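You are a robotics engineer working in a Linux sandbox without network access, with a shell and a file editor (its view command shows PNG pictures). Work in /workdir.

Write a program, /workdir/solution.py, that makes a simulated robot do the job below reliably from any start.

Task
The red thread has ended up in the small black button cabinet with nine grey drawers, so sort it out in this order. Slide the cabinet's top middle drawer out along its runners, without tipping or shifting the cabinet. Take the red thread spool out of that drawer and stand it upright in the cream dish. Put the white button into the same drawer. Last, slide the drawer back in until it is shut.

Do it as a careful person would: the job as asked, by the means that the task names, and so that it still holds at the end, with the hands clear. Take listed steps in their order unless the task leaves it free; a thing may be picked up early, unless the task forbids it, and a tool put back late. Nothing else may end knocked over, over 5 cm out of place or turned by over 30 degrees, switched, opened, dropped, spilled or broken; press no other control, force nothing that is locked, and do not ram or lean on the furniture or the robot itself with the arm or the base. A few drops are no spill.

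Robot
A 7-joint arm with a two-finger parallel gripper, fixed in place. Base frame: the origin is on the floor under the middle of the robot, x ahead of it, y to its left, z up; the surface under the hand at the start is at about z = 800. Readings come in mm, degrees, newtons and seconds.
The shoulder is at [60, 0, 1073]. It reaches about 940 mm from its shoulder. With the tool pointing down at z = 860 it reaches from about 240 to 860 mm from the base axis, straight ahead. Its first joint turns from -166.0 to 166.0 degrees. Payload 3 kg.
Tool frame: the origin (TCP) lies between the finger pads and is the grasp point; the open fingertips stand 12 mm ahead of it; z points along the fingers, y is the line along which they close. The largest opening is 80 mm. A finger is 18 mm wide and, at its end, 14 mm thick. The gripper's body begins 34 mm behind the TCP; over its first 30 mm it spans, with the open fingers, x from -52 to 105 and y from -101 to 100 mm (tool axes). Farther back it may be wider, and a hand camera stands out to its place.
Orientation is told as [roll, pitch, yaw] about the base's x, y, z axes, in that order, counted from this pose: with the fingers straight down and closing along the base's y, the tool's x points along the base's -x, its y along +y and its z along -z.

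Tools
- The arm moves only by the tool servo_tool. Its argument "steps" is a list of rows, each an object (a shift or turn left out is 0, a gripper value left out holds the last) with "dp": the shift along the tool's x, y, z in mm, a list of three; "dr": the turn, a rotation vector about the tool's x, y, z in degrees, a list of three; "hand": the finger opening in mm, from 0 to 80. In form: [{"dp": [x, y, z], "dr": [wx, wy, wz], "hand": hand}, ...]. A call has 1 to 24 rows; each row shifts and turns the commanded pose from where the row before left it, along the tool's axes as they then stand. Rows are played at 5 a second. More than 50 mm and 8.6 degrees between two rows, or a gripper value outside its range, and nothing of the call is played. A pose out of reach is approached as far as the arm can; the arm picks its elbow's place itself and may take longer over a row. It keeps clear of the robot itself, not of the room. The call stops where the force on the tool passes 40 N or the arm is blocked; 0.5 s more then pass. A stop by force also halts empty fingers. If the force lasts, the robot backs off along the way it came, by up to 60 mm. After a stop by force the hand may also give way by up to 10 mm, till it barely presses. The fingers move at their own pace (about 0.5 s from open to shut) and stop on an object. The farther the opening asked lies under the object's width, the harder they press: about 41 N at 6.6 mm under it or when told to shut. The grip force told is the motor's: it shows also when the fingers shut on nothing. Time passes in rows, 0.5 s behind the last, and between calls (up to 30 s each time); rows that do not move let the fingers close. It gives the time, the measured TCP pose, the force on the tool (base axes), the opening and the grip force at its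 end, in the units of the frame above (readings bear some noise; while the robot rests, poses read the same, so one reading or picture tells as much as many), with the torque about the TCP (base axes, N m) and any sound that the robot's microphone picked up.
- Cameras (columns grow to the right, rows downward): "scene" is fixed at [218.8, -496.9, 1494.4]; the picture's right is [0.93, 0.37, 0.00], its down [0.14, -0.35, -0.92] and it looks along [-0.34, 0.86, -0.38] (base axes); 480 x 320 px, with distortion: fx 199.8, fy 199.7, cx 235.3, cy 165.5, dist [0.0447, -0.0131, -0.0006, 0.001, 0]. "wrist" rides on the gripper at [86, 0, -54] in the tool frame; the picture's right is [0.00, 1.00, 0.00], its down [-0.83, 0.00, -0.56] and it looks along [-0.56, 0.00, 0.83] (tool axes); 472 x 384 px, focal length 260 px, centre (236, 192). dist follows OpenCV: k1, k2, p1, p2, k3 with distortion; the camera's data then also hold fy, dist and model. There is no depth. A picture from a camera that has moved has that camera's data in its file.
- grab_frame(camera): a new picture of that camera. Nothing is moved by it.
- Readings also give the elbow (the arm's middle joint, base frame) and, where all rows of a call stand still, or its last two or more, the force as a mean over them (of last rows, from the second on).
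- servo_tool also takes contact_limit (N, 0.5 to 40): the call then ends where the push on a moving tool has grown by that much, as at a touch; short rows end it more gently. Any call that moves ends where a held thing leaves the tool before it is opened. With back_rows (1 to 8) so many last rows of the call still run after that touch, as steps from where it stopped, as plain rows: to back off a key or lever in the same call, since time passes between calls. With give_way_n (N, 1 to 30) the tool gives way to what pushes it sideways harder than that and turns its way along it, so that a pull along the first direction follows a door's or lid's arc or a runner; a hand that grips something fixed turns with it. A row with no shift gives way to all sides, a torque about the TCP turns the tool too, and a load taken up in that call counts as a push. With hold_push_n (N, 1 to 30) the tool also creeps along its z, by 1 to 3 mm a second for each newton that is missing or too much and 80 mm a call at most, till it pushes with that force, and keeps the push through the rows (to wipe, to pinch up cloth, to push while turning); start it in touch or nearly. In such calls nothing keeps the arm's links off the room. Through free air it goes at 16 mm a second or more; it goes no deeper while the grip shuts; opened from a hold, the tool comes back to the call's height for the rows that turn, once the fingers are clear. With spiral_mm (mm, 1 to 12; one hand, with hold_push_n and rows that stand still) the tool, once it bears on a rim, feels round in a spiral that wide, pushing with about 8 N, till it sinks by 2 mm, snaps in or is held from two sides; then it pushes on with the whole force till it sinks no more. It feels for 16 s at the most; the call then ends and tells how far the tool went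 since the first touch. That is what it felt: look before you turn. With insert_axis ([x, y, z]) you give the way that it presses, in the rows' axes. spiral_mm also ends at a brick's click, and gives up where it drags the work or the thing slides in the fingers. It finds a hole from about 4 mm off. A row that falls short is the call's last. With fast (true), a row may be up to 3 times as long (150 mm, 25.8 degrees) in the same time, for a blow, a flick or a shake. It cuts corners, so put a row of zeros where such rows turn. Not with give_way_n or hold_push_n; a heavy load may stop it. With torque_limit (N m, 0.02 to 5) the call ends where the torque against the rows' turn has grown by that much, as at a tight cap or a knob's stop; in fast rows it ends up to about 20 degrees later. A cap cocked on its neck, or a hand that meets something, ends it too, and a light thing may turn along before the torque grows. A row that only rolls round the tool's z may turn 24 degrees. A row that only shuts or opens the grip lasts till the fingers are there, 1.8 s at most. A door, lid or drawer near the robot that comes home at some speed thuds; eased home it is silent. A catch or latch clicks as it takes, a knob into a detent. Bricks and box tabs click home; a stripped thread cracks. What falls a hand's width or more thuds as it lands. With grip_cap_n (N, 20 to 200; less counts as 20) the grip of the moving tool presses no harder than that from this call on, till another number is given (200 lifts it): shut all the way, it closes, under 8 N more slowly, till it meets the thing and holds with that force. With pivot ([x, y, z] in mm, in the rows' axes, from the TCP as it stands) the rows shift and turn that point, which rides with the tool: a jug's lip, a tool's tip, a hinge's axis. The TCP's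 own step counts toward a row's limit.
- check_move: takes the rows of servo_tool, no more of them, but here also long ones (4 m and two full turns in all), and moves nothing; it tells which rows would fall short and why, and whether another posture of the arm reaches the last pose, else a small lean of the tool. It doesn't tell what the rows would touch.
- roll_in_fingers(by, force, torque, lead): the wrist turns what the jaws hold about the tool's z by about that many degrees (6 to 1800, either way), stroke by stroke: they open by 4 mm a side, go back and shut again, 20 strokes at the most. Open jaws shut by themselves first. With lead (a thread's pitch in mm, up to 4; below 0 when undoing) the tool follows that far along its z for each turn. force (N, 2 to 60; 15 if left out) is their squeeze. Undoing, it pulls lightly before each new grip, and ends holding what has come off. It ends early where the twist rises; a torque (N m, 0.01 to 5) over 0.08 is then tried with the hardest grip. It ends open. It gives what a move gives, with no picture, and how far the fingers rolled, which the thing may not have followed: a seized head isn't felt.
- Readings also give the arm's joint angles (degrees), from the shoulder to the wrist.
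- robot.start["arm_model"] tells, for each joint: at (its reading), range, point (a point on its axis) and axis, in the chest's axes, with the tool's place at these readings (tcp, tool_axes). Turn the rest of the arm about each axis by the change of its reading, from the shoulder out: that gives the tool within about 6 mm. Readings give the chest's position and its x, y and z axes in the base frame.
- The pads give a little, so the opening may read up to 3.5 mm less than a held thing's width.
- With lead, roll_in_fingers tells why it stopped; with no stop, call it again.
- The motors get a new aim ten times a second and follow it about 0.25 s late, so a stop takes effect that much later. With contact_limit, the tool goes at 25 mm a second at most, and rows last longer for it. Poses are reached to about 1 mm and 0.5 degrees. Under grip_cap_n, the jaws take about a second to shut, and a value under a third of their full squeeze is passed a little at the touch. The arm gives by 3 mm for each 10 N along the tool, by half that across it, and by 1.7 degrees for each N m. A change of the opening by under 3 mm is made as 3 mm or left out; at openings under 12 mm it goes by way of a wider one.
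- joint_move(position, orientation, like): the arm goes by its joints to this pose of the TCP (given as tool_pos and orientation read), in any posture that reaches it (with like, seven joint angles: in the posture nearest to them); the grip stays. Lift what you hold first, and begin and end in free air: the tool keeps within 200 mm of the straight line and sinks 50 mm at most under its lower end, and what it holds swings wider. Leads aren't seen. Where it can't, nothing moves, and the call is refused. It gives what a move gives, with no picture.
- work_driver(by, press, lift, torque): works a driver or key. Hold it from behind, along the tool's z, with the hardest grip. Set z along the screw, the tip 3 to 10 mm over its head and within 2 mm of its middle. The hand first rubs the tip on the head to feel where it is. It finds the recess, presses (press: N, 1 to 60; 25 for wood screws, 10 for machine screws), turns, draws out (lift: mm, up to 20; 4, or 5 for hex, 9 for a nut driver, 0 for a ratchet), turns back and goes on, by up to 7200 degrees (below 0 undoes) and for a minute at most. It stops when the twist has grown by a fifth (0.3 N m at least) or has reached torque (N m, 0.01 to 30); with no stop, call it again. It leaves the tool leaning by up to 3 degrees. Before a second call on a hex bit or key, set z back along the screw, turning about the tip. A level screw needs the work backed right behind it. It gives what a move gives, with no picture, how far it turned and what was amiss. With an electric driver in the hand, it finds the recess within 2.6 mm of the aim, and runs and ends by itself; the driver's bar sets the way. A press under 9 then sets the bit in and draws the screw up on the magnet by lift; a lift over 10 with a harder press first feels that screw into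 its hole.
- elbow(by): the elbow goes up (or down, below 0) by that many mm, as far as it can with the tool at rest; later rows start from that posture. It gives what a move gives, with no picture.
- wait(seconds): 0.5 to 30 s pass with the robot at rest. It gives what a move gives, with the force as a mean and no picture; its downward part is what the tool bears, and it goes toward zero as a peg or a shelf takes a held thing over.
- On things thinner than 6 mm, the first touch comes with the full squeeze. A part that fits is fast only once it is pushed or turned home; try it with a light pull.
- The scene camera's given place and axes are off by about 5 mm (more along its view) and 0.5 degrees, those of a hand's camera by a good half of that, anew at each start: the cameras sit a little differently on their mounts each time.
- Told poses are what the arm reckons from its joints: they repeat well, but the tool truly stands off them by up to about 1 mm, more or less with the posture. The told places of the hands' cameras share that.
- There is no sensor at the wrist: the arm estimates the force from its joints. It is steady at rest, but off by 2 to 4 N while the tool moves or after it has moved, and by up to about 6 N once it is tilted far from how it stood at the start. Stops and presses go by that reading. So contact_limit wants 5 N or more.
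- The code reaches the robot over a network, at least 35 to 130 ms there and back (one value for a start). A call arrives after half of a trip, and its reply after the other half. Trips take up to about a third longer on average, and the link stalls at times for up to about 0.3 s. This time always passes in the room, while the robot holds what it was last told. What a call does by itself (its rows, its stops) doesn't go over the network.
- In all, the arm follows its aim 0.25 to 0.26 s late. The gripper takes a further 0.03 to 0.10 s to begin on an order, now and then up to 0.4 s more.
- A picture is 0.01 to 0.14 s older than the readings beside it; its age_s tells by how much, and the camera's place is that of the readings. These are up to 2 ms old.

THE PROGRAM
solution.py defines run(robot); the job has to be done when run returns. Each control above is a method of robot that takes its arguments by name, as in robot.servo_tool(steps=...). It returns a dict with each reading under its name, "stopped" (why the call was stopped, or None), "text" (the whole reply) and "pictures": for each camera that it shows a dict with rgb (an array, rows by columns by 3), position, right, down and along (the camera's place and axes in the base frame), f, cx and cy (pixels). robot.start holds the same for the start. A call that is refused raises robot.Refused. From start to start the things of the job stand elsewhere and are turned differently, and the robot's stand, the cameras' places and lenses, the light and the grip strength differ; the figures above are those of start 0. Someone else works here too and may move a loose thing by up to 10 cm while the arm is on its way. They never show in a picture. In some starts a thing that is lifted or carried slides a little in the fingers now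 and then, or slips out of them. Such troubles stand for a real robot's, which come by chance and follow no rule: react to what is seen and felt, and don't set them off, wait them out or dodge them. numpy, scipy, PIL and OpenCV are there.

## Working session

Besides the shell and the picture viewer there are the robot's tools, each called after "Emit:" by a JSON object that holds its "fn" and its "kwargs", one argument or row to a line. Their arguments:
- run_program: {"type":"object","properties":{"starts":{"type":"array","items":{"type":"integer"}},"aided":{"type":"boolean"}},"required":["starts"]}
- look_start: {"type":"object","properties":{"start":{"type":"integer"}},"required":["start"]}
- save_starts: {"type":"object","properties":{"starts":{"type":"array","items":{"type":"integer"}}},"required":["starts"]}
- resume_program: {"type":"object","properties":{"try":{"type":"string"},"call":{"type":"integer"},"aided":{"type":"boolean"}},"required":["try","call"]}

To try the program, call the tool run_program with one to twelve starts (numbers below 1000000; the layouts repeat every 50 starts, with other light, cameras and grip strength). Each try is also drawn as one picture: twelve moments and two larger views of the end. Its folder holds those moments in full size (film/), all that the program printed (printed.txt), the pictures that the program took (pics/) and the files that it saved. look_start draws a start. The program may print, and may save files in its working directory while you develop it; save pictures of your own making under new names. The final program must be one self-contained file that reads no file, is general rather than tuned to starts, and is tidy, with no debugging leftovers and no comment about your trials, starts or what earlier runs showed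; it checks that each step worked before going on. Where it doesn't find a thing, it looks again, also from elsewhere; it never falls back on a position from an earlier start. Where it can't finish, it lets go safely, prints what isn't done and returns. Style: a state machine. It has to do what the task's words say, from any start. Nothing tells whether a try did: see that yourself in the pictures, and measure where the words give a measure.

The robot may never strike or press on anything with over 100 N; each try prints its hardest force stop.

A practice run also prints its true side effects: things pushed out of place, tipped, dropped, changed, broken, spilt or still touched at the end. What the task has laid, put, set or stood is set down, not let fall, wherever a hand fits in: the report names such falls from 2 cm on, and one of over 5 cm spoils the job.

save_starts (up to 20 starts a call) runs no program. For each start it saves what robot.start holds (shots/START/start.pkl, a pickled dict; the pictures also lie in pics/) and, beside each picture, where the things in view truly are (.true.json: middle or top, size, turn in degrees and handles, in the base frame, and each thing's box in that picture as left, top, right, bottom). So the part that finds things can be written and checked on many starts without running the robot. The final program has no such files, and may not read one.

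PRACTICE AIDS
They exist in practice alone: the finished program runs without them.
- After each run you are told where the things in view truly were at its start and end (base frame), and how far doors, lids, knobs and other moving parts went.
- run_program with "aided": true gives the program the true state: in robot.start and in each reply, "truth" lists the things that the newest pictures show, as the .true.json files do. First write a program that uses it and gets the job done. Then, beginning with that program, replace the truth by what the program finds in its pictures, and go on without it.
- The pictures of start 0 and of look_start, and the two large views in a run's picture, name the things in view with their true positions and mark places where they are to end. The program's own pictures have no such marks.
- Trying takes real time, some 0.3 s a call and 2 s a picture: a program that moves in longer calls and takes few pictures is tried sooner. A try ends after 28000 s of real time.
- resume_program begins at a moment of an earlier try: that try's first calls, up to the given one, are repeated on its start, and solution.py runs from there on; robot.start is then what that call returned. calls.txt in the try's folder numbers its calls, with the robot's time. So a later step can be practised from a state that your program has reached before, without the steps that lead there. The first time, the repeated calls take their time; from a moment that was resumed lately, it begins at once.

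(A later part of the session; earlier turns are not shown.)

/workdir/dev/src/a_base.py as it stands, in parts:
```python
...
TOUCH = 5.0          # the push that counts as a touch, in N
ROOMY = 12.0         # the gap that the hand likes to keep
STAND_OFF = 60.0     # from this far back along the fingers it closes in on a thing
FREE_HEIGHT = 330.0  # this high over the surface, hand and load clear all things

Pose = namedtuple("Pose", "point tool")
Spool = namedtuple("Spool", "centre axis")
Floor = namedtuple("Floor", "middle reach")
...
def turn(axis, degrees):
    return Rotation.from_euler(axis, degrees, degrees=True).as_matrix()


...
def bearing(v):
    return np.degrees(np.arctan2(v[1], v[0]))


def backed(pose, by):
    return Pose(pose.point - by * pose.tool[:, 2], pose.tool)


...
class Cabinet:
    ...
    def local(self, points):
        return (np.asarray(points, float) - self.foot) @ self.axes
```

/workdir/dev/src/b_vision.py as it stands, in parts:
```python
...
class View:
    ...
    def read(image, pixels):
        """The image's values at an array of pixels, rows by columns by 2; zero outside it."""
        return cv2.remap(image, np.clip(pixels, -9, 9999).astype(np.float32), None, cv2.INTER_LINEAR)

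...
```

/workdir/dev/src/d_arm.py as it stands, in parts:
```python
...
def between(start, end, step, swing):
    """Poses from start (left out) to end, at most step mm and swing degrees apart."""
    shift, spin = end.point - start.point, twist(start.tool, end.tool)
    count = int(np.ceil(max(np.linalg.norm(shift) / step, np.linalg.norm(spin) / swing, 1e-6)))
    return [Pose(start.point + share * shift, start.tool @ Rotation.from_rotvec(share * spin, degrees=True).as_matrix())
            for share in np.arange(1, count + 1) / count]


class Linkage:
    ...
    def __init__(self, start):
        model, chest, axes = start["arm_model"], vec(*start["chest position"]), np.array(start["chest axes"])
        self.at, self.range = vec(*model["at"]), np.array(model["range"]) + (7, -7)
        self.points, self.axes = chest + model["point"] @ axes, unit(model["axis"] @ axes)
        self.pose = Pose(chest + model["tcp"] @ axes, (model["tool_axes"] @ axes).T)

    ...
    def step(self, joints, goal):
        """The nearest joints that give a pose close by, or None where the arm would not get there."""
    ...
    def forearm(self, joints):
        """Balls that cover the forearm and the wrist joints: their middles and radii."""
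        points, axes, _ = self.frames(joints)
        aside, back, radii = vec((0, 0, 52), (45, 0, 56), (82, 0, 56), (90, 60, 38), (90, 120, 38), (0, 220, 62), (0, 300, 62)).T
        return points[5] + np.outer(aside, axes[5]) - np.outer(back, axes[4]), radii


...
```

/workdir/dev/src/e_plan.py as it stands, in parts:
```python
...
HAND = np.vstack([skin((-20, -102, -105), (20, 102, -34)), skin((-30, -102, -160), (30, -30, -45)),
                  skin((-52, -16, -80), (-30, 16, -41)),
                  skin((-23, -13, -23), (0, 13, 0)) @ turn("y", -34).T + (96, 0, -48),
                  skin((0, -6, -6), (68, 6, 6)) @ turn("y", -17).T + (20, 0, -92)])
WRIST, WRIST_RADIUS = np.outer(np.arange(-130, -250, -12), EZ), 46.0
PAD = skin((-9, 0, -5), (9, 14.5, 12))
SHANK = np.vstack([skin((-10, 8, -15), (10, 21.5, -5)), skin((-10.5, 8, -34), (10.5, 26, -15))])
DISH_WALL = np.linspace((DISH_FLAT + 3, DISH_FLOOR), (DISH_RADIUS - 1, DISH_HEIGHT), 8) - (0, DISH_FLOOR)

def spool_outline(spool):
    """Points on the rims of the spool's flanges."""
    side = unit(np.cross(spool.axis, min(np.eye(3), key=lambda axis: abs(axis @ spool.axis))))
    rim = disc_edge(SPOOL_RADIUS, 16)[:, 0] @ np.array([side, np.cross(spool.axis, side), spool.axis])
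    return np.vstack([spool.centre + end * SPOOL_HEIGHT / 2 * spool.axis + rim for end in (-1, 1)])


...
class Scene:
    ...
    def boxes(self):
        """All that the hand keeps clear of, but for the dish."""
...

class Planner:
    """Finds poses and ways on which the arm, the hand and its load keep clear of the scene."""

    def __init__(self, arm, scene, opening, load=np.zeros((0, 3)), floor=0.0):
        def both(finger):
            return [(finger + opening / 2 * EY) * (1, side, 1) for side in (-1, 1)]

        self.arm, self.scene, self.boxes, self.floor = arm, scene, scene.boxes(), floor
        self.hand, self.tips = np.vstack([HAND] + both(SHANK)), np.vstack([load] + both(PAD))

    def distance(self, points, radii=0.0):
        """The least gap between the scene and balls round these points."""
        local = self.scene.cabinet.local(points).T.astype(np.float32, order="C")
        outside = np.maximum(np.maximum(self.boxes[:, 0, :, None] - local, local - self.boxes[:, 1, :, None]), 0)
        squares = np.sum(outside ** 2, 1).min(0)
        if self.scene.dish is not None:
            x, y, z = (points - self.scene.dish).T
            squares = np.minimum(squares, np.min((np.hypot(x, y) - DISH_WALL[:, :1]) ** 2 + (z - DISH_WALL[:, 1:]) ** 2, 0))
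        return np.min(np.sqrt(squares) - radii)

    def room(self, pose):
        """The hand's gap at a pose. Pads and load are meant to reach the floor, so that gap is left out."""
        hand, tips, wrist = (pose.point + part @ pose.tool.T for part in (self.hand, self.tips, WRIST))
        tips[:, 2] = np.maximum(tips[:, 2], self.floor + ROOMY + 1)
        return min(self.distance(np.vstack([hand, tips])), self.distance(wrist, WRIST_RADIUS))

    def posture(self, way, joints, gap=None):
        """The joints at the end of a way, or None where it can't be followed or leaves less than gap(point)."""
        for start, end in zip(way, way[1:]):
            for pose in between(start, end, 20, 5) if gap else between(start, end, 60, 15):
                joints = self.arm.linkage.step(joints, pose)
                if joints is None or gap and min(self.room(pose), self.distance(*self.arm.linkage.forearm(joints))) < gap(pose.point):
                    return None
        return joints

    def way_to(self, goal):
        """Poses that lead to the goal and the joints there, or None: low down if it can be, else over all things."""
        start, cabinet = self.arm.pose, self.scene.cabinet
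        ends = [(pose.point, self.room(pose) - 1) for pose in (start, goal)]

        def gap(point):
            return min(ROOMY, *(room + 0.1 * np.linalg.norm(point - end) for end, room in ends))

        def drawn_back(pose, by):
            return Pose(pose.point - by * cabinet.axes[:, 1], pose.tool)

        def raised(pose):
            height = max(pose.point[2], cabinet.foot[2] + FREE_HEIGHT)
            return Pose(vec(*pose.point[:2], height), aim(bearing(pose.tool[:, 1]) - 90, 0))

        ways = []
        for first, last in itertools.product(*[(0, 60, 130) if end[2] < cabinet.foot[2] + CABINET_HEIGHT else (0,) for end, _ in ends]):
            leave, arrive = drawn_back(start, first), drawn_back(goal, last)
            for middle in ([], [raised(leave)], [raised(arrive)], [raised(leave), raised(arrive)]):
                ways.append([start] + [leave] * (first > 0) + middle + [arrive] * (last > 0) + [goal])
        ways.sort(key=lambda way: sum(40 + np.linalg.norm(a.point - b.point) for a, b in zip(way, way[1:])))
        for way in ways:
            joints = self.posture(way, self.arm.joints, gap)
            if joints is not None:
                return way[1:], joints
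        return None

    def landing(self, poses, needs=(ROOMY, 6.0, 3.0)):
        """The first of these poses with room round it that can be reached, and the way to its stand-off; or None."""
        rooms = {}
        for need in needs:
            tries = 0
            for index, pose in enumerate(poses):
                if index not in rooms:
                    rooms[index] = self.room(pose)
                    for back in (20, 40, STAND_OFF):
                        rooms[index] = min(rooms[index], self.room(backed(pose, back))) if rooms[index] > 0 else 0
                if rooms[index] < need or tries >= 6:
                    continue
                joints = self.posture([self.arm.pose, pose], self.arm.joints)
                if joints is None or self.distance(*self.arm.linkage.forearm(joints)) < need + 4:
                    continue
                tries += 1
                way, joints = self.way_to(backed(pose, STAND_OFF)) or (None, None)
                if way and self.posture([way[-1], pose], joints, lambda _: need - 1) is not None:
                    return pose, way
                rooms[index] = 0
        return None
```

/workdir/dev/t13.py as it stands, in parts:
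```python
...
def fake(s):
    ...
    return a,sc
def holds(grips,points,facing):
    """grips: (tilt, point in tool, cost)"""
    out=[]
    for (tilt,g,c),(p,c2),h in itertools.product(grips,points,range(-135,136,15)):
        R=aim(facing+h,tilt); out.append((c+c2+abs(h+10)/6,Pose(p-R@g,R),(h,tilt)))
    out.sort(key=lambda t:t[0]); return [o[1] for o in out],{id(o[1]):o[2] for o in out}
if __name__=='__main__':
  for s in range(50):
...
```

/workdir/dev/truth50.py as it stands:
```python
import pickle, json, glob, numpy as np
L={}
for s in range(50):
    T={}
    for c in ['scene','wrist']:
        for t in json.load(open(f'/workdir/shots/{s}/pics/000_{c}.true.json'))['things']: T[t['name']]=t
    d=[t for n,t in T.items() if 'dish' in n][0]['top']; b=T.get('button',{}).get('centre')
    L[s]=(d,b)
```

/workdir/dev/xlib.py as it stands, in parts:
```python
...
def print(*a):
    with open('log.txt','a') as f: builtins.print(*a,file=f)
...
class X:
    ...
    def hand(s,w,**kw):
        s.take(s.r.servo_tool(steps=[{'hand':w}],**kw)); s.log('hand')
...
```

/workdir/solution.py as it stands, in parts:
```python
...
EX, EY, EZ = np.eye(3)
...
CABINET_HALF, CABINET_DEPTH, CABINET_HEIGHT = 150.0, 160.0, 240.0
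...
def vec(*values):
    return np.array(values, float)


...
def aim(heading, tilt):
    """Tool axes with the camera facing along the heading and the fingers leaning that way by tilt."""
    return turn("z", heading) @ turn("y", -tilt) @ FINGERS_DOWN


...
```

```bash
cd /workdir; cat > dev/t14.py <<'E'
exec(open('/workdir/dev/t13.py').read().split("if __name__")[0])
def why(P,pose):
    sc=P.scene; hand=np.vstack([P.hand,WRIST]); pts=pose.point+hand@pose.tool.T
    rad=np.r_[np.zeros(len(P.hand)),np.full(len(WRIST),46.)]
    l=sc.cabinet.local(pts); best=(99,)
    for k,(lo,hi) in enumerate(P.boxes):
        d=np.linalg.norm(np.maximum(np.maximum(lo-l,l-hi),0),axis=1)-rad; i=d.argmin()
        if d[i]<best[0]: best=(round(d[i],1),k,hand[i].round().tolist())
    return best
def ik(a,pose):
    q=a.joints; R=a.linkage.range; a.linkage.range=R*0+(-999,999)
    for p in between(a.pose,pose,30,8):
        q=a.linkage.step(q,p)
        if q is None: break
    a.linkage.range=R
    return q
for s in (4,5,7,9,34,43):
    a,sc=fake(s); cab=sc.cabinet; print(s,cab.place,cab.local(sc.dish))
    for tilt in (25,35):
        R=aim(0,tilt); g=vec(0,0,3.5)-1.5*EZ@R
        P=Planner(a,sc,40,spool_outline(Spool(g,EZ@R)),806.5)
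        for h in range(-60,61,15):
            R=aim(90+h,tilt); pose=Pose(sc.dish+21.5*EZ-10*EY-R@g,R); q=ik(a,pose)
            if P.room(pose)>0 or h in (0,): print('  ',tilt,h,round(P.room(pose),1),why(P,pose),None if q is None else (q.round(),round(P.distance(*a.linkage.forearm(q)))))
for s in (11,22,45,49):
    a,sc=fake(s); cab=sc.cabinet; print(s,cab.place,cab.local(sc.dish),cab.local(sc.button))
    P=Planner(a,replace(sc,button=None,drawer=0),34,floor=800)
    for tilt in (24,31):
        for h in range(-30,31,15):
            R=aim(90+h,tilt); pose=Pose(sc.button-R@vec(6.5,0,10.3),R); q=ik(a,pose)
            if P.room(pose)>0 or h in (0,): print('  ',tilt,h,round(P.room(pose),1),why(P,pose),None if q is None else (q.round(),round(P.distance(*a.linkage.forearm(q)))))
E
python3 dev/t14.py
```

```text
4 [230. 595. 800.   0.] [  77.  -120.     6.5]
   25 -45 1.1 (np.float64(1.1), 8, [-0.0, -0.0, -166.0]) (array([ 88.,  24., -34., 139., -57.,  -8.,  74.]), 84)
   25 -30 4.2 (np.float64(13.5), 8, [-0.0, -0.0, -166.0]) (array([ 66.,  21.,  -4., 146.,  -2., -12.,   4.]), 62)
   25 -15 5.4 (np.float64(7.7), 9, [-30.0, -102.0, -45.0]) (array([ 38.,  24.,  32., 140.,  53., -10., -65.]), -17)
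   25 0 6.0 (np.float64(6.0), 9, [-20.0, -102.0, -100.0]) (array([ 53.,  21.,  15., 136.,  75.,   5., -98.]), -20)
   35 -60 2.5 (np.float64(4.1), 8, [-0.0, -0.0, -178.0]) (array([  60.,   20.,    0.,  134., -106.,   17.,  132.]), 42)
   35 -45 3.3 (np.float64(16.6), 0, [96.0, -13.0, -48.0]) (array([  64.,   22.,   -6.,  129., -131.,    7.,  143.]), 42)
   35 -30 4.8 (np.float64(16.6), 0, [96.0, -13.0, -48.0]) (array([ 68.,  25.,  -6., 148.,  -1., -29.,   5.]), 88)
   35 -15 5.8 (np.float64(10.3), 9, [-30.0, -102.0, -45.0]) (array([  65.,   22.,    1.,  128.,  138.,    7., -145.]), 2)
   35 0 6.0 (np.float64(6.0), 9, [-20.0, -102.0, -105.0]) (array([  65.,   20.,   -0.,  133.,  111.,   15., -133.]), 5)
5 [230. 695. 800.   0.] [ 57.  -86.    6.5]
   25 0 -0.6 (np.float64(-0.6), 6, [-0.0, -0.0, -130.0]) (array([ 57.,  32.,  14., 121.,  24.,   4., -47.]), 6)
   25 15 3.5 (np.float64(3.5), 6, [-0.0, -0.0, -130.0]) (array([ 54.,  33.,  16., 119.,  34.,  12., -70.]), -9)
   35 -30 4.8 (np.float64(7.2), 7, [-0.0, -0.0, -166.0]) (array([ 87.,  35., -19., 127.,  -9., -15.,  24.]), 81)
   35 -15 5.8 (np.float64(15.6), 7, [-0.0, -0.0, -166.0]) (array([ 56.,  35.,  16., 126.,  15., -16., -25.]), 52)
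   35 0 7.5 (np.float64(16.6), 0, [96.0, -13.0, -48.0]) (array([ 37.,  39.,  38., 122.,  44., -10., -74.]), -6)
   35 15 1.1 (np.float64(1.1), 8, [30.0, -102.0, -145.0]) (array([  44.,   35.,   29.,  118.,   62.,    7., -101.]), -6)
7 [280. 645. 800.   0.] [ 89.  -95.    6.5]
   25 0 0.0 (np.float64(0.0), 8, [-20.0, -102.0, -100.0]) (array([ 46.,  30.,  16., 123.,  38.,   8., -68.]), -20)
   35 -45 1.0 (np.float64(1.0), 7, [-0.0, -0.0, -178.0]) (array([ 90.,  37., -33., 129., -23., -15.,  48.]), 77)
   35 -30 4.8 (np.float64(9.3), 8, [-30.0, -102.0, -45.0]) (array([ 58.,  33.,   4., 131.,   8., -18.,  -8.]), 49)
   35 0 0.0 (np.float64(0.0), 8, [-20.0, -102.0, -105.0]) (array([  34.,   34.,   32.,  119.,   75.,    1., -108.]), -14)
9 [280. 645. 800.   0.] [   4.  -110.     6.5]
   25 -30 2.5 (np.float64(2.5), 8, [-0.0, -0.0, -166.0]) (array([ 77.,  25., -11., 137., -11.,  -7.,  19.]), 92)
   25 -15 5.4 (np.float64(8.7), 8, [-0.0, -0.0, -154.0]) (array([ 56.,  25.,  13., 137.,  18.,  -7., -27.]), 74)
   25 0 6.9 (np.float64(10.7), 8, [-0.0, -0.0, -154.0]) (array([ 47.,  26.,  24., 133.,  43.,  -1., -66.]), 34)
   25 15 5.4 (np.float64(8.7), 8, [-0.0, -0.0, -154.0]) (array([ 51.,  25.,  18., 130.,  52.,  10., -89.]), 7)
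   25 30 3.8 (np.float64(3.8), 8, [-0.0, -0.0, -166.0]) (array([  54.,   25.,   13.,  128.,   49.,   20., -101.]), 0)
   25 45 0.2 (np.float64(0.2), 8, [-0.0, -0.0, -166.0]) (array([  55.,   25.,    9.,  125.,   44.,   29., -110.]), -2)
   35 -60 2.5 (np.float64(10.0), 7, [-0.0, -0.0, -130.0]) (array([ 82.,  25., -17., 127., -89.,  13., 123.]), 39)
   35 -45 3.3 (np.float64(15.8), 5, [96.0, 13.0, -48.0]) None
   35 -30 4.8 (np.float64(16.6), 0, [96.0, -13.0, -48.0]) (array([ 88.,  30., -22., 140., -10., -23.,  23.]), 81)
   35 -15 5.8 (np.float64(16.6), 0, [96.0, -13.0, -48.0]) (array([ 31.,  35.,  41., 138.,  34., -25., -51.]), 74)
   35 0 7.5 (np.float64(16.6), 0, [96.0, -13.0, -48.0]) (array([  42.,   30.,   30.,  121.,  115.,   -0., -141.]), -6)
   35 15 5.8 (np.float64(16.6), 0, [96.0, -13.0, -48.0]) (array([  51.,   25.,   18.,  127.,   87.,   14., -123.]), -1)
   35 30 4.8 (np.float64(16.6), 0, [96.0, -13.0, -48.0]) (array([  54.,   25.,   11.,  127.,   72.,   25., -123.]), 3)
   35 45 3.3 (np.float64(16.6), 0, [96.0, -13.0, -48.0]) (array([  54.,   26.,    8.,  124.,   60.,   36., -126.]), 1)
   35 60 2.5 (np.float64(12.9), 7, [-0.0, -0.0, -130.0]) (array([  54.,   28.,    6.,  119.,   49.,   45., -130.]), -5)
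34 [230. 595. 800.   0.] [  33.  -102.     6.5]
   25 -15 1.6 (np.float64(1.6), 8, [-0.0, -0.0, -166.0]) (array([ 48.,  22.,  24., 144.,  32., -12., -39.]), 37)
   25 0 4.0 (np.float64(4.0), 8, [-0.0, -0.0, -154.0]) (array([ 51.,  22.,  23., 136.,  75.,  -1., -94.]), -29)
   25 15 5.4 (np.float64(6.7), 8, [-0.0, -0.0, -154.0]) (array([  62.,   20.,    9.,  136.,   71.,   12., -104.]), -22)
   25 30 4.2 (np.float64(8.4), 7, [-0.0, -0.0, -130.0]) (array([  65.,   19.,    3.,  135.,   63.,   21., -111.]), -17)
   25 45 2.9 (np.float64(5.3), 7, [-0.0, -0.0, -130.0]) (array([  66.,   20.,   -1.,  133.,   55.,   29., -119.]), -16)
   25 60 2.2 (np.float64(2.2), 3, [-30.0, -102.0, -80.0]) (array([  66.,   21.,   -3.,  130.,   46.,   37., -126.]), -17)
   35 -45 3.3 (np.float64(8.2), 8, [-0.0, -0.0, -166.0]) (array([  66.,   20.,   -3.,  132., -121.,   11.,  137.]), 22)
   35 -30 4.8 (np.float64(16.6), 0, [96.0, -13.0, -48.0]) (array([110.,  35., -48., 146., -32., -32.,  49.]), 77)
   35 -15 5.8 (np.float64(16.6), 0, [96.0, -13.0, -48.0]) None
   35 0 7.5 (np.float64(16.6), 0, [96.0, -13.0, -48.0]) (array([  67.,   20.,    4.,  132.,  120.,   11., -137.]), -11)
   35 15 5.8 (np.float64(16.6), 0, [96.0, -13.0, -48.0]) (array([  69.,   19.,   -1.,  135.,   99.,   21., -131.]), -9)
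   35 30 4.8 (np.float64(8.0), 9, [30.0, -102.0, -150.0]) (array([  69.,   20.,   -4.,  134.,   83.,   30., -131.]), -9)
   35 45 2.3 (np.float64(2.3), 9, [30.0, -102.0, -145.0]) (array([  68.,   21.,   -6.,  132.,   69.,   38., -133.]), -11)
   35 60 2.5 (np.float64(4.6), 9, [30.0, -102.0, -150.0]) (array([  66.,   23.,   -7.,  128.,   57.,   47., -137.]), -15)
43 [330. 595. 800.   0.] [ 73.  -98.    6.5]
   25 -15 5.2 (np.float64(5.2), 8, [-0.0, -0.0, -166.0]) (array([ 40.,  28.,  18., 130.,  36.,  -0., -56.]), -17)
   25 0 6.9 (np.float64(10.0), 9, [-20.0, -102.0, -100.0]) (array([ 41.,  28.,  16., 126.,  47.,   9., -81.]), -26)
   35 -45 3.3 (np.float64(3.7), 8, [-0.0, -0.0, -178.0]) (array([ 80.,  33., -26., 135., -14., -20.,  31.]), 78)
   35 -30 4.8 (np.float64(16.6), 0, [96.0, -13.0, -48.0]) (array([ 33.,  33.,  26., 134.,  25., -22., -35.]), 25)
   35 -15 5.8 (np.float64(14.3), 9, [-30.0, -102.0, -45.0]) None
   35 0 7.5 (np.float64(10.0), 9, [-20.0, -102.0, -105.0]) (array([  38.,   29.,   20.,  123.,   84.,   11., -118.]), -13)
11 [280. 595. 800.   0.] [ -80.  -123.     6.5] [-121.  -33.    2.]
   24 0 0.4 (np.float64(0.4), 5, [-52.0, -16.0, -41.0]) (array([ 68.,  29.,  13., 135.,  13.,  -7., -24.]), 100)
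   31 -30 0.4 (np.float64(4.5), 5, [-52.0, 16.0, -41.0]) (array([123.,  43., -52., 128., -67., -20.,  99.]), 80)
   31 -15 0.7 (np.float64(5.9), 0, [96.0, -13.0, -48.0]) (array([ 92.,  31., -13., 138.,  -8., -19.,  15.]), 81)
   31 0 0.7 (np.float64(5.9), 0, [96.0, -13.0, -48.0]) (array([ 53.,  34.,  31., 136.,  29., -19., -45.]), 99)
22 [330. 645. 800.   0.] [  47.  -175.     6.5] [-12. -30.   2.]
   24 0 0.0 (np.float64(0.0), 5, [-52.0, -16.0, -46.0]) (array([ 55.,  38.,  13., 114.,  17.,   7., -42.]), 40)
   31 0 0.5 (np.float64(5.1), 2, [-20.0, -102.0, -34.0]) (array([ 46.,  40.,  24., 116.,  28.,  -2., -57.]), 37)
45 [330. 645. 800.   0.] [ -80.  -183.     6.5] [ 83. -59.   2.]
   24 -15 0.7 (np.float64(0.7), 8, [-30.0, -102.0, -45.0]) (array([ 52.,  40.,   8., 111.,  15.,   7., -32.]), 54)
   24 0 0.0 (np.float64(0.0), 8, [-20.0, -102.0, -105.0]) (array([ 47.,  40.,  13., 109.,  23.,  13., -56.]), 43)
   31 -15 2.7 (np.float64(2.7), 8, [-30.0, -102.0, -45.0]) (array([ 45.,  41.,  17., 113.,  23.,  -3., -43.]), 56)
   31 0 0.0 (np.float64(0.0), 8, [-20.0, -102.0, -105.0]) (array([ 39.,  42.,  22., 110.,  35.,   6., -71.]), 42)
49 [280. 695. 800.   0.] [ -58.  -179.     6.5] [-24. -40.   2.]
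   24 0 0.7 (np.float64(7.4), 5, [-52.0, -16.0, -41.0]) (array([ 64.,  40.,  10., 111.,  11.,   7., -30.]), 74)
   31 0 0.5 (np.float64(5.9), 0, [96.0, -13.0, -48.0]) (array([ 58.,  41.,  18., 114.,  18.,  -3., -40.]), 79)
```

```bash
cd /workdir; python3 - <<'E'
s=open('/workdir/dev/src/e_plan.py').read()
a=s.index('class Planner:')
s=s[:a]+'''class Planner:
    """Finds poses and ways on which the arm, the hand and its load keep clear of the scene."""

    def __init__(self, arm, scene, opening, load=np.zeros((0, 3))):
        def both(finger):
            return [(finger + opening / 2 * EY) * (1, side, 1) for side in (-1, 1)]

        self.arm, self.scene, self.boxes = arm, scene, scene.boxes()
        self.hand, self.tips = np.vstack([HAND] + both(SHANK)), np.vstack([load] + both(PAD))

    def gap(self, points, radii=0.0):
        """The least gap between the scene and balls round these points."""
        local = self.scene.cabinet.local(points).T.astype(np.float32, order="C")
        outside = np.maximum(np.maximum(self.boxes[:, 0, :, None] - local, local - self.boxes[:, 1, :, None]), 0)
        squares = np.sum(outside ** 2, 1).min(0)
        if self.scene.dish is not None:
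            x, y, z = (points - self.scene.dish).T
            to_wall = (np.hypot(x, y) - DISH_WALL[:, :1]) ** 2 + (z - DISH_WALL[:, 1:]) ** 2
            squares = np.minimum(squares, to_wall.min(0))
        return np.min(np.sqrt(squares) - radii)

    def room(self, pose, landing):
        """The hand's gap at a pose. In a landing the pads and the load are meant to touch and are left out."""
        hand = self.hand if landing else np.vstack([self.hand, self.tips])
        return min(self.gap(pose.point + hand @ pose.tool.T), self.gap(pose.point + WRIST @ pose.tool.T, WRIST_RADIUS))

    def posture(self, way, joints, least, landing=False):
        """The joints at the end of a way, or None where it can't be followed or leaves less than least(point)."""
        for start, end in zip(way, way[1:]):
            for pose in between(start, end, 15, 4):
                joints = self.arm.linkage.step(joints, pose)
                if joints is None or min(self.room(pose, landing), self.gap(*self.arm.linkage.forearm(joints))) < least(pose.point):
                    return None
        return joints

    def ways_to(self, goal):
        """Yields clear ways to the goal, the shortest first, each with the joints at its end."""
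        start, cabinet = self.arm.pose, self.scene.cabinet
        ends = [(pose.point, self.room(pose, False) - 1) for pose in (start, goal)]

        def least(point):
            return min(ROOMY, *(room + 0.1 * np.linalg.norm(point - end) for end, room in ends))

        def drawn_back(pose):
            low = cabinet.local(pose.point)[2] < CABINET_HEIGHT
            return [[pose]] + [[pose, Pose(pose.point - by * cabinet.axes[:, 1], pose.tool)] for by in (60, 130) if low]

        def raised(pose):
            height = max(pose.point[2], cabinet.foot[2] + FREE_HEIGHT)
            return Pose(vec(*pose.point[:2], height), aim(bearing(pose.tool[:, 1]) - 90, 0))

        ways = [leave + middle + arrive[::-1] for leave in drawn_back(start) for arrive in drawn_back(goal)
                for middle in ([], [raised(leave[-1])], [raised(arrive[-1])], [raised(leave[-1]), raised(arrive[-1])])]
        for way in sorted(ways, key=lambda way: sum(40 + np.linalg.norm(a.point - b.point) for a, b in zip(way, way[1:]))):
            joints = self.posture(way, self.arm.joints, least)
            if joints is not None:
                yield way[1:], joints

    def landing(self, poses, needs=(ROOMY, 6.0, 3.0)):
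        """The first of these poses that has room and can be reached, and the way to its stand-off; or None."""
        rooms = {}
        for need in needs:
            tries = 0
            for index, pose in enumerate(poses):
                if index not in rooms:
                    rooms[index] = self.room(pose, True)
                    for back in (20, 40, STAND_OFF):
                        rooms[index] = min(rooms[index], self.room(backed(pose, back), True)) if rooms[index] > 0 else 0
                if rooms[index] < need or tries >= 25:
                    continue
                tries += 1
                for way, joints in itertools.islice(self.ways_to(backed(pose, STAND_OFF)), 2):
                    joints = self.posture([way[-1], pose], joints, lambda _: need - 1, landing=True)
                    if joints is not None and self.gap(*self.arm.linkage.forearm(joints)) > 20:
                        return pose, way
                rooms[index] = 0
        return None

    def poses(self, holds, places):
        """Poses that bring a hold's point to a place, at any heading; early holds and places come first."""
        rated = []
        for (rank, (tilt, point)), (order, place) in itertools.product(enumerate(holds), enumerate(places)):
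            outward = bearing(place - self.arm.linkage.points[0])
            for heading in self.scene.cabinet.facing + HEADINGS:
                tool = aim(heading, tilt)
                rated.append((12 * rank + 4 * order + abs((heading - outward + 180) % 360 - 180) / 3, Pose(place - tool @ point, tool)))
        return [pose for _, pose in sorted(rated, key=lambda pair: pair[0])]


'''
s=s.replace('''DISH_WALL =''','''HEADINGS = np.union1d(np.arange(-45, 31, 5), np.arange(-135, 136, 15))
DISH_WALL =''')
open('/workdir/dev/src/e_plan.py','w').write(s)
s=open('/workdir/dev/t13.py').read()
s=s[:s.index('def holds')]+'''
def desc(P,r):
    if not r: return 'NONE'
    pose,way=r; q=P.posture([P.arm.pose]+way+[pose],P.arm.joints,lambda _:-99,True)
    return f"h{bearing(pose.tool[:,1])-180:.0f} t{np.degrees(np.arcsin(pose.tool[2,0]))*-1:.0f} room {P.room(pose,True):.0f} arm {P.gap(*P.arm.linkage.forearm(q)):.0f} n{len(way)} q456 {q[3:6].round().astype(int)}".replace('h-3','h-3')
if __name__=='__main__':
  for s in range(50):
    a,sc=fake(s); cab=sc.cabinet; o=f'{s:2d} dish {cab.local(sc.dish)[:2].round()} '
    t0=time.time()
    pts=[sc.dish+21.5*EZ]+[sc.dish+21.5*EZ+10*turn('z',k)@EX for k in (-90,-135,-45,180,0)]
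    for needs,(tilt,g) in [((ROOMY,6),(0,vec(0,0,11.5)))]+list(itertools.product([(ROOMY,),(6,),(3,)],[(15,None),(25,None),(35,None)])):
        R=aim(0,tilt); 
        if g is None: g=vec(0,0,3.5)-1.5*EZ@R
        P=Planner(a,sc,40,spool_outline(Spool(g,EZ@R))); r=P.landing(P.poses([(tilt,g)],pts),needs)
        if r: break
    o+=desc(P,r)+f' {time.time()-t0:.1f}s'
    if sc.button is not None:
        o+=f' | b {cab.local(sc.button)[:2].round()}'
        for d in (110,0):
            t0=time.time()
            s2=replace(sc,button=None,drawer=d,spool=Spool(sc.dish+21.5*EZ,EZ) if d else None)
            for op,offs in ((34,(0,)),(60,(-13,13)),(80,(-24,24))):
                P=Planner(a,s2,op); r=P.landing(P.poses([(t,vec(6.5*np.sign(t),y,10.3)) for t in (0,15,20,24,28,31,-15,-30) for y in offs],[sc.button]),(ROOMY,6) if d else (ROOMY,6,3))
                if r or d: break
            if r: break
        o+=f' d{d} op{op}: '+desc(P,r)+f' {time.time()-t0:.1f}s'
    print(o,flush=True)
'''
open('/workdir/dev/t13.py','w').write(s)
E
python3 dev/t13.py
```

```text
 0 dish [  18. -133.] h-25 t25 room 12 arm 74 n2 q456 [138  26  -8] 0.4s | b [ -19. -253.] d110 op34: h-25 t-0 room 17 arm 134 n1 q456 [148   0  18] 0.1s
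 1 dish [  52. -120.] h-30 t25 room 8 arm 46 n2 q456 [130  21  -3] 1.8s | b [-66. -41.] d0 op34: h-5 t28 room 8 arm 77 n1 q456 [123  23  -5] 0.2s
 2 dish [  35. -112.] h-25 t25 room 7 arm 55 n2 q456 [134  24  -6] 0.7s
 3 dish [  -4. -226.] h-25 t-0 room 22 arm 107 n1 q456 [143   0  24] 0.1s | b [ -96. -163.] d110 op34: h-355 t15 room 15 arm 134 n1 q456 [144  24   2] 0.1s
 4 dish [  77. -120.] NONE 21.8s | b [-100. -270.] d0 op34: h-285 t15 room 16 arm 178 n1 q456 [163  54  20] 14.6s
 5 dish [ 57. -86.] h-20 t35 room 6 arm 40 n2 q456 [125  30 -17] 0.6s
 6 dish [  40. -135.] h-25 t25 room 12 arm 49 n2 q456 [135  33  -7] 0.4s | b [-120.  -96.] d110 op34: h-25 t15 room 16 arm 79 n2 q456 [132 -25   8] 0.1s
 7 dish [ 89. -95.] NONE 3.2s
 8 dish [ -5. -96.] h-30 t35 room 6 arm 97 n2 q456 [135  10 -20] 1.9s | b [ -63. -249.] d110 op34: h-30 t-0 room 17 arm 151 n1 q456 [147  -2  18] 0.1s
 9 dish [   4. -110.] h-20 t25 room 7 arm 67 n2 q456 [135  36  -7] 1.0s | b [ -84. -167.] d110 op34: h-15 t-0 room 17 arm 88 n2 q456 [138  -4  23] 0.1s
10 dish [  92. -170.] h-90 t-0 room 22 arm 25 n2 q456 [129   1  30] 0.2s | b [ -31. -157.] d110 op34: h-30 t15 room 16 arm 97 n2 q456 [142 -32   3] 0.2s
11 dish [ -80. -123.] h-15 t15 room 14 arm 97 n2 q456 [148  -6   1] 0.2s | b [-121.  -33.] d0 op34: h-20 t31 room 4 arm 76 n1 q456 [130 -59 -25] 0.2s
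12 dish [ 108. -232.] h-40 t-0 room 22 arm 57 n1 q456 [117   4  35] 0.1s | b [ -51. -196.] d110 op34: h-25 t-0 room 17 arm 101 n2 q456 [128  -2  27] 0.1s
13 dish [-92. -82.] h-40 t15 room 13 arm 62 n3 q456 [119 -22  19] 0.3s | b [ -47. -254.] d110 op34: h-20 t-0 room 17 arm 151 n1 q456 [142  -1  21] 0.1s
14 dish [  80. -162.] h-90 t-0 room 12 arm 21 n2 q456 [129   0  30] 0.2s
15 dish [   9. -161.] h-20 t15 room 14 arm 89 n2 q456 [152   6   0] 0.2s | b [  72. -256.] d110 op34: h-30 t-0 room 13 arm 86 n1 q456 [153   3  16] 0.1s
16 dish [  70. -107.] h-30 t35 room 11 arm 30 n2 q456 [130  34 -21] 3.4s | b [  21. -264.] d110 op34: h-30 t-0 room 17 arm 115 n1 q456 [146   1  19] 0.1s
17 dish [-15. -95.] h-15 t35 room 11 arm 96 n2 q456 [130  25 -19] 0.6s
18 dish [ -24. -119.] h-10 t25 room 9 arm 52 n2 q456 [134  66  -8] 1.1s
19 dish [ -23. -141.] h-25 t25 room 12 arm 118 n2 q456 [130   8  -4] 0.4s | b [  38. -234.] d110 op34: h-25 t-0 room 17 arm 78 n1 q456 [126   2  28] 0.1s
20 dish [  62. -147.] h-10 t15 room 14 arm 25 n2 q456 [117  15  18] 0.3s | b [ 12. -54.] d0 op34: h-15 t31 room 3 arm 86 n1 q456 [111  15  -3] 0.2s
21 dish [  71. -203.] h-20 t-0 room 22 arm 39 n1 q456 [126   2  31] 0.1s
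22 dish [  47. -175.] h-15 t-0 room 7 arm 37 n2 q456 [126   1  31] 0.3s | b [-12. -30.] d0 op60: h0 t31 room 5 arm 26 n1 q456 [116  37  -2] 0.3s
23 dish [  95. -173.] h-90 t-0 room 19 arm 22 n2 q456 [134  -1  28] 0.3s | b [ -24. -256.] d110 op34: h-30 t-0 room 17 arm 136 n1 q456 [157  -1  14] 0.1s
24 dish [ 92. -98.] h-30 t35 room 5 arm 76 n2 q456 [135  -2 -21] 1.0s
25 dish [ -36. -141.] h-25 t25 room 12 arm 21 n2 q456 [133 102  -1] 0.4s | b [ -92. -239.] d110 op34: h-25 t-0 room 17 arm 157 n1 q456 [156  -3  14] 0.1s
26 dish [ 101. -131.] h-35 t35 room 8 arm 43 n2 q456 [119  19 -12] 2.3s | b [  67. -245.] d110 op34: h-35 t-0 room 17 arm 72 n1 q456 [124   4  29] 0.1s
27 dish [  -3. -228.] h-20 t-0 room 22 arm 115 n1 q456 [138   0  26] 0.1s | b [-43. -28.] d0 op34: h0 t31 room 4 arm 80 n1 q456 [115  17  -5] 0.2s
28 dish [ -27. -169.] h-15 t15 room 14 arm 119 n2 q456 [138  -1   6] 0.2s | b [  4. -53.] d0 op34: h0 t20 room 6 arm 79 n1 q456 [113  11  10] 0.2s
29 dish [  -2. -111.] h-20 t25 room 8 arm 72 n2 q456 [136  35  -7] 0.7s | b [  99. -189.] d110 op34: h-20 t15 room 12 arm 33 n1 q456 [133  19   7] 0.1s
30 dish [   7. -211.] h-20 t-0 room 22 arm 94 n1 q456 [144   0  24] 0.0s
31 dish [ -17. -218.] h-20 t-0 room 22 arm 111 n1 q456 [146  -1  23] 0.1s | b [ 44. -81.] d0 op34: h-355 t15 room 16 arm 70 n1 q456 [123  17  13] 0.1s
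32 dish [  30. -142.] h-35 t25 room 12 arm 58 n2 q456 [141  33 -10] 0.4s | b [ -48. -125.] d0 op34: h-300 t15 room 4 arm 64 n1 q456 [132  28  28] 0.3s
33 dish [  72. -194.] h-20 t-0 room 19 arm 59 n1 q456 [128   2  30] 0.1s | b [ -38. -142.] d110 op34: h-40 t20 room 12 arm 83 n2 q456 [130 -45   7] 0.2s
34 dish [  33. -102.] h-40 t35 room 7 arm 77 n3 q456 [148 -18 -25] 5.0s | b [ -90. -132.] d110 op34: h-10 t15 room 16 arm 97 n2 q456 [150 -11  -3] 0.1s
35 dish [  41. -226.] h-30 t-0 room 22 arm 83 n1 q456 [152   0  21] 0.1s | b [-17. -95.] d0 op34: h-15 t-0 room 15 arm 77 n1 q456 [132  -3  25] 0.1s
36 dish [  -6. -151.] h0 t15 room 12 arm 65 n2 q456 [137  28  10] 0.2s | b [-16. -57.] d0 op34: h0 t24 room 14 arm 60 n1 q456 [123  26   1] 0.1s
37 dish [  77. -159.] h-35 t25 room 12 arm 44 n2 q456 [132  21  -5] 3.0s
38 dish [  61. -163.] h0 t-0 room 7 arm 26 n2 q456 [117   1  35] 0.3s | b [-131. -183.] d110 op34: h-10 t-0 room 17 arm 124 n1 q456 [133  -4  25] 0.1s
39 dish [  50. -164.] h-25 t15 room 14 arm 46 n2 q456 [144  16   4] 0.3s | b [ 67. -55.] d0 op34: h-5 t20 room 11 arm 29 n1 q456 [124  26   7] 0.2s
40 dish [  51. -177.] h-15 t-0 room 10 arm 50 n2 q456 [136   1  27] 0.3s | b [ -61. -261.] d110 op34: h-15 t-0 room 17 arm 163 n1 q456 [156  -2  15] 0.1s
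41 dish [ -33. -163.] h-20 t15 room 14 arm 115 n2 q456 [134  -2   8] 0.2s | b [ 31. -61.] d0 op34: h-350 t24 room 12 arm 61 n1 q456 [109  25  13] 0.1s
42 dish [  59. -181.] h-10 t-0 room 17 arm 42 n2 q456 [131   1  29] 0.1s | b [ 61. -56.] d0 op34: h-5 t24 room 12 arm 48 n1 q456 [117  25   5] 0.1s
43 dish [ 73. -98.] NONE 10.4s | b [ 111. -230.] d110 op34: h-45 t-0 room 17 arm 34 n2 q456 [131   4  25] 0.1s
44 dish [  75. -169.] h-40 t25 room 12 arm 25 n2 q456 [139  36  -9] 6.0s | b [-48. -47.] d0 op34: h-5 t24 room 9 arm 47 n1 q456 [130  30  -2] 0.1s
45 dish [ -80. -183.] h-20 t-0 room 22 arm 107 n2 q456 [138  -3  26] 0.1s | b [ 83. -59.] d0 op60: h0 t20 room 13 arm 40 n1 q456 [109  19  16] 0.2s
46 dish [ -46. -228.] h-20 t-0 room 22 arm 132 n1 q456 [158  -1  19] 0.0s | b [ -19. -133.] d0 op34: h-20 t-0 room 17 arm 113 n1 q456 [140  -3  22] 0.0s
47 dish [  30. -177.] h-25 t15 room 14 arm 102 n2 q456 [145  -3   3] 0.2s
48 dish [  94. -171.] h-90 t-0 room 22 arm 26 n2 q456 [119   3  34] 0.1s | b [-121.  -53.] d110 op34: h-25 t24 room 11 arm 52 n3 q456 [118 -37   6] 0.3s
49 dish [ -58. -179.] h-20 t-0 room 15 arm 101 n2 q456 [131  -2  29] 0.1s | b [-24. -40.] d0 op80: h-355 t31 room 4 arm 51 n1 q456 [110  31   2] 0.5s
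```

```bash
cd /workdir; python3 - <<'E'
s=open('/workdir/dev/src/e_plan.py').read()
a=s.index('class Planner:')
s=s[:a]+'''class Planner:
    """Finds poses and ways on which the arm, the hand and its load keep clear of the scene."""

    def __init__(self, arm, scene, opening, load=NOTHING):
        def both(finger):
            return [(finger + opening / 2 * EY) * (1, side, 1) for side in (-1, 1)]

        self.arm, self.scene, self.boxes = arm, scene, scene.boxes()
        self.hand, self.tips = np.vstack([HAND] + both(SHANK)), np.vstack([load] + both(PAD))

    def gap(self, points, radii=0.0):
        """The least gap between the scene and balls round these points."""
        local = self.scene.cabinet.local(points).T.astype(np.float32, order="C")
        outside = np.maximum(np.maximum(self.boxes[:, 0, :, None] - local, local - self.boxes[:, 1, :, None]), 0)
        squares = np.sum(outside ** 2, 1).min(0)
        if self.scene.dish is not None:
            x, y, z = (points - self.scene.dish).T
            to_wall = (np.hypot(x, y) - DISH_WALL[:, :1]) ** 2 + (z - DISH_WALL[:, 1:]) ** 2
            squares = np.minimum(squares, to_wall.min(0))
        return np.min(np.sqrt(squares) - radii)

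    def room(self, pose, landing=False):
        """The hand's gap at a pose. In a landing the pads and the load are meant to touch and are left out."""
        hand = self.hand if landing else np.vstack([self.hand, self.tips])
        return min(self.gap(pose.point + hand @ pose.tool.T), self.gap(pose.point + WRIST @ pose.tool.T, WRIST_RADIUS))

    def is_clear(self, way, least, landing=False):
        poses = [pose for start, end in zip(way, way[1:]) for pose in between(start, end, 15, 4)]
        return all(self.room(pose, landing) >= least(pose.point) for pose in poses[::4] + poses[2::4] + poses[1::2])

    def can_follow(self, way):
        """Whether the arm gets along the way from its present posture, with its forearm clear."""
        joints, linkage = self.arm.joints, self.arm.linkage
        least = min(FOREARM_GAP, self.gap(*linkage.forearm(joints)) - 3)
        for start, end in zip(way, way[1:]):
            for pose in between(start, end, 20, 5):
                joints = linkage.step(joints, pose)
                if joints is None or self.gap(*linkage.forearm(joints)) < least:
                    return False
        return True

    def way_to(self, goal, need, then=()):
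        """The shortest of some plain ways to the goal that keeps this gap and from whose end the arm can go on."""
        start, cabinet = self.arm.pose, self.scene.cabinet
        ends = [(pose.point, self.room(pose) - 1) for pose in (start, goal)]

        def least(point):
            return min(need, *(room + 0.1 * np.linalg.norm(point - end) for end, room in ends))

        def ways_out(pose):
            if cabinet.local(pose.point)[2] > CABINET_HEIGHT:
                return [[pose]]
            outs = [backed(pose, 90)] + [Pose(pose.point - by * cabinet.axes[:, 1], pose.tool) for by in (60, 130)]
            return [[pose]] + [[pose, out] for out in outs if self.is_clear([pose, out], least)]

        def raised(pose):
            height = max(pose.point[2], cabinet.foot[2] + FREE_HEIGHT)
            return Pose(vec(*pose.point[:2], height), aim(bearing(pose.tool[:, 1]) - 90, 0))

        ways = [leave + middle + arrive[::-1] for leave, arrive in itertools.product(ways_out(start), ways_out(goal))
                for middle in ([], [raised(leave[-1])], [raised(arrive[-1])], [raised(leave[-1]), raised(arrive[-1])])]
        ways.sort(key=lambda way: sum(40 + np.linalg.norm(a.point - b.point) for a, b in zip(way, way[1:])))
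        return next((way[1:] for way in ways if self.can_follow(way + list(then)) and self.is_clear(way, least)), None)

    def landing(self, poses, needs=NEEDS):
        """The first of these poses that has room and can be reached, and the way to its stand-off; or None."""
        for need in needs:
            roomy = (pose for pose in poses if self.room(pose, landing=True) >= need
                     and self.is_clear([pose, backed(pose, STAND_OFF)], lambda _: need, landing=True))
            for pose in itertools.islice(roomy, 20):
                way = self.way_to(backed(pose, STAND_OFF), need + 2, [pose])
                if way:
                    return pose, way
        return None

    def poses(self, holds, places):
        """Poses that bring a hold's point to a place, at any heading; early holds and places come first."""
        rated = []
        for (rank, hold), (order, place) in itertools.product(enumerate(holds), enumerate(places)):
            outward = bearing(place - self.arm.linkage.points[0])
            for heading in self.scene.cabinet.facing + HEADINGS:
                tool, askew = aim(heading, hold.tilt), abs((heading - outward + 180) % 360 - 180)
                rated.append((12 * rank + 4 * order + askew / 3, Pose(place - tool @ hold.point, tool)))
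        return [pose for _, pose in sorted(rated, key=lambda pair: pair[0])]


'''
open('/workdir/dev/src/e_plan.py','w').write(s)
s=open('/workdir/dev/src/a_base.py').read()
s=s.replace('''ROOMY = 12.0         # the gap that the hand likes to keep
''','''NEEDS = (12, 7, 3)   # the gaps that the hand tries to keep, in turn
FOREARM_GAP = 20.0   # the gap that the forearm keeps
''')
s=s.replace('''Pose = namedtuple("Pose", "point tool")
''','''NOTHING = np.zeros((0, 3))

Pose = namedtuple("Pose", "point tool")
Hold = namedtuple("Hold", "tilt point")
''')
open('/workdir/dev/src/a_base.py','w').write(s)
s=open('/workdir/dev/src/d_arm.py').read()
s=s.replace("+ (7, -7)","+ (4, -4)")
open('/workdir/dev/src/d_arm.py','w').write(s)
s=open('/workdir/dev/t13.py').read()
s=s[:s.index('def desc')]+'''
def endq(a,way):
    q=a.joints
    for s,e in zip([a.pose]+way,way):
        for p in between(s,e,20,5): q=a.linkage.step(q,p)
    return q
def desc(P,r):
    if not r: return 'NONE'
    pose,way=r; q=endq(P.arm,way+[pose])
    return f"h{(bearing(pose.tool[:,1]))%360-180:.0f} t{np.degrees(np.arcsin(pose.tool[2,0]))*-1+0.01:.0f} room {P.room(pose,True):.0f} arm {P.gap(*P.arm.linkage.forearm(q)):.0f} n{len(way)} q456 {q[3:6].round().astype(int)}"
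if __name__=='__main__':
  for s in map(int,sys.argv[1:] or range(50)):
    a,sc=fake(s); cab=sc.cabinet; o=f'{s:2d} dish {cab.local(sc.dish)[:2].round()} '
    t0=time.time()
    pts=[sc.dish+21.5*EZ]+[sc.dish+21.5*EZ+10*turn('z',k)@EX for k in (-90,-135,-45,180,0)]
    for needs,(tilt,g) in [((12,7),(0,vec(0,0,11.5)))]+list(itertools.product([(12,),(7,),(3,)],[(15,None),(25,None),(35,None)])):
        R=aim(0,tilt); 
        if g is None: g=vec(0,0,3.5)-1.5*EZ@R
        P=Planner(a,sc,40,spool_outline(Spool(g,EZ@R))); r=P.landing(P.poses([Hold(tilt,g)],pts),needs)
        if r: break
    o+=desc(P,r)+f' {time.time()-t0:.1f}s'
    if sc.button is not None:
        o+=f' | b {cab.local(sc.button)[:2].round()}'
        for d in (110,0):
            t0=time.time()
            s2=replace(sc,button=None,drawer=d,spool=Spool(sc.dish+21.5*EZ,EZ) if d else None)
            for op,offs in ((34,(0,)),(60,(-13,13)),(80,(-24,24))):
                P=Planner(a,s2,op); r=P.landing(P.poses([Hold(t,vec(6.5*np.sign(t),y,10.3)) for t in (0,15,20,24,28,31,-15,-30) for y in offs],[sc.button]),(12,7) if d else NEEDS)
                if r or d: break
            if r: break
        o+=f' d{d} op{op}: '+desc(P,r)+f' {time.time()-t0:.1f}s'
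    print(o,flush=True)
'''
open('/workdir/dev/t13.py','w').write(s)
E
python3 dev/t13.py 1 4 5 7 8 9 16 24 25 26 34 37 43 44 11 22 49
```

```text
 1 dish [  52. -120.] h-30 t25 room 8 arm 46 n2 q456 [130  21  -3] 1.2s | b [-66. -41.] d0 op34: h-5 t28 room 8 arm 77 n1 q456 [123  24  -5] 0.2s
 4 dish [  77. -120.] h-30 t35 room 11 arm 50 n3 q456 [146  22 -29] 4.1s | b [-100. -270.] d110 op34: h-10 t0 room 17 arm 163 n1 q456 [167  -3  10] 0.1s
 5 dish [ 57. -86.] h-20 t35 room 6 arm 38 n2 q456 [125  31 -17] 1.5s
 7 dish [ 89. -95.] NONE 3.1s
 8 dish [ -5. -96.] h-25 t35 room 11 arm 41 n2 q456 [124  59 -29] 2.6s | b [ -63. -249.] d110 op34: h-30 t0 room 17 arm 151 n1 q456 [147  -2  18] 0.0s
 9 dish [   4. -110.] h-15 t25 room 8 arm 44 n2 q456 [133  51  -5] 0.7s | b [ -84. -167.] d110 op34: h-15 t0 room 17 arm 88 n2 q456 [138  -4  23] 0.1s
16 dish [  70. -107.] h-30 t35 room 11 arm 31 n2 q456 [130  33 -21] 8.4s | b [  21. -264.] d110 op34: h-30 t0 room 17 arm 116 n1 q456 [146   1  19] 0.0s
24 dish [ 92. -98.] h-30 t35 room 5 arm 74 n2 q456 [136  -1 -21] 0.7s
25 dish [ -36. -141.] h-25 t25 room 12 arm 108 n2 q456 [146  37 -14] 0.3s | b [ -92. -239.] d110 op34: h-25 t0 room 17 arm 158 n1 q456 [156  -3  14] 0.0s
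26 dish [ 101. -131.] h-35 t35 room 8 arm 81 n2 q456 [120  -4 -12] 1.6s | b [  67. -245.] d110 op34: h-35 t0 room 17 arm 72 n1 q456 [124   4  29] 0.0s
34 dish [  33. -102.] h-25 t35 room 11 arm 90 n3 q456 [147   3 -28] 0.9s | b [ -90. -132.] d110 op34: h-10 t15 room 16 arm 95 n2 q456 [150 -15  -3] 0.1s
37 dish [  77. -159.] h-35 t25 room 12 arm 44 n2 q456 [132  21  -5] 4.1s
43 dish [ 73. -98.] NONE 9.1s | b [ 111. -230.] d110 op34: h-45 t0 room 17 arm 35 n2 q456 [131   4  25] 0.1s
44 dish [  75. -169.] h-105 t0 room 18 arm 21 n4 q456 [129  -4  30] 0.3s | b [-48. -47.] d0 op34: h-5 t24 room 9 arm 47 n1 q456 [129  30  -2] 0.2s
11 dish [ -80. -123.] h-15 t15 room 14 arm 96 n2 q456 [148  -8   2] 0.2s | b [-121.  -33.] d0 op34: h-20 t31 room 4 arm 77 n1 q456 [129 -62 -26] 0.3s
22 dish [  47. -175.] h-35 t15 room 14 arm 72 n2 q456 [134   2   8] 0.2s | b [-12. -30.] d0 op60: h0 t31 room 5 arm 26 n1 q456 [116  38  -2] 0.8s
49 dish [ -58. -179.] h-20 t0 room 15 arm 101 n2 q456 [131  -2  29] 0.1s | b [-24. -40.] d0 op80: h5 t31 room 4 arm 51 n1 q456 [110  31   2] 1.3s
```

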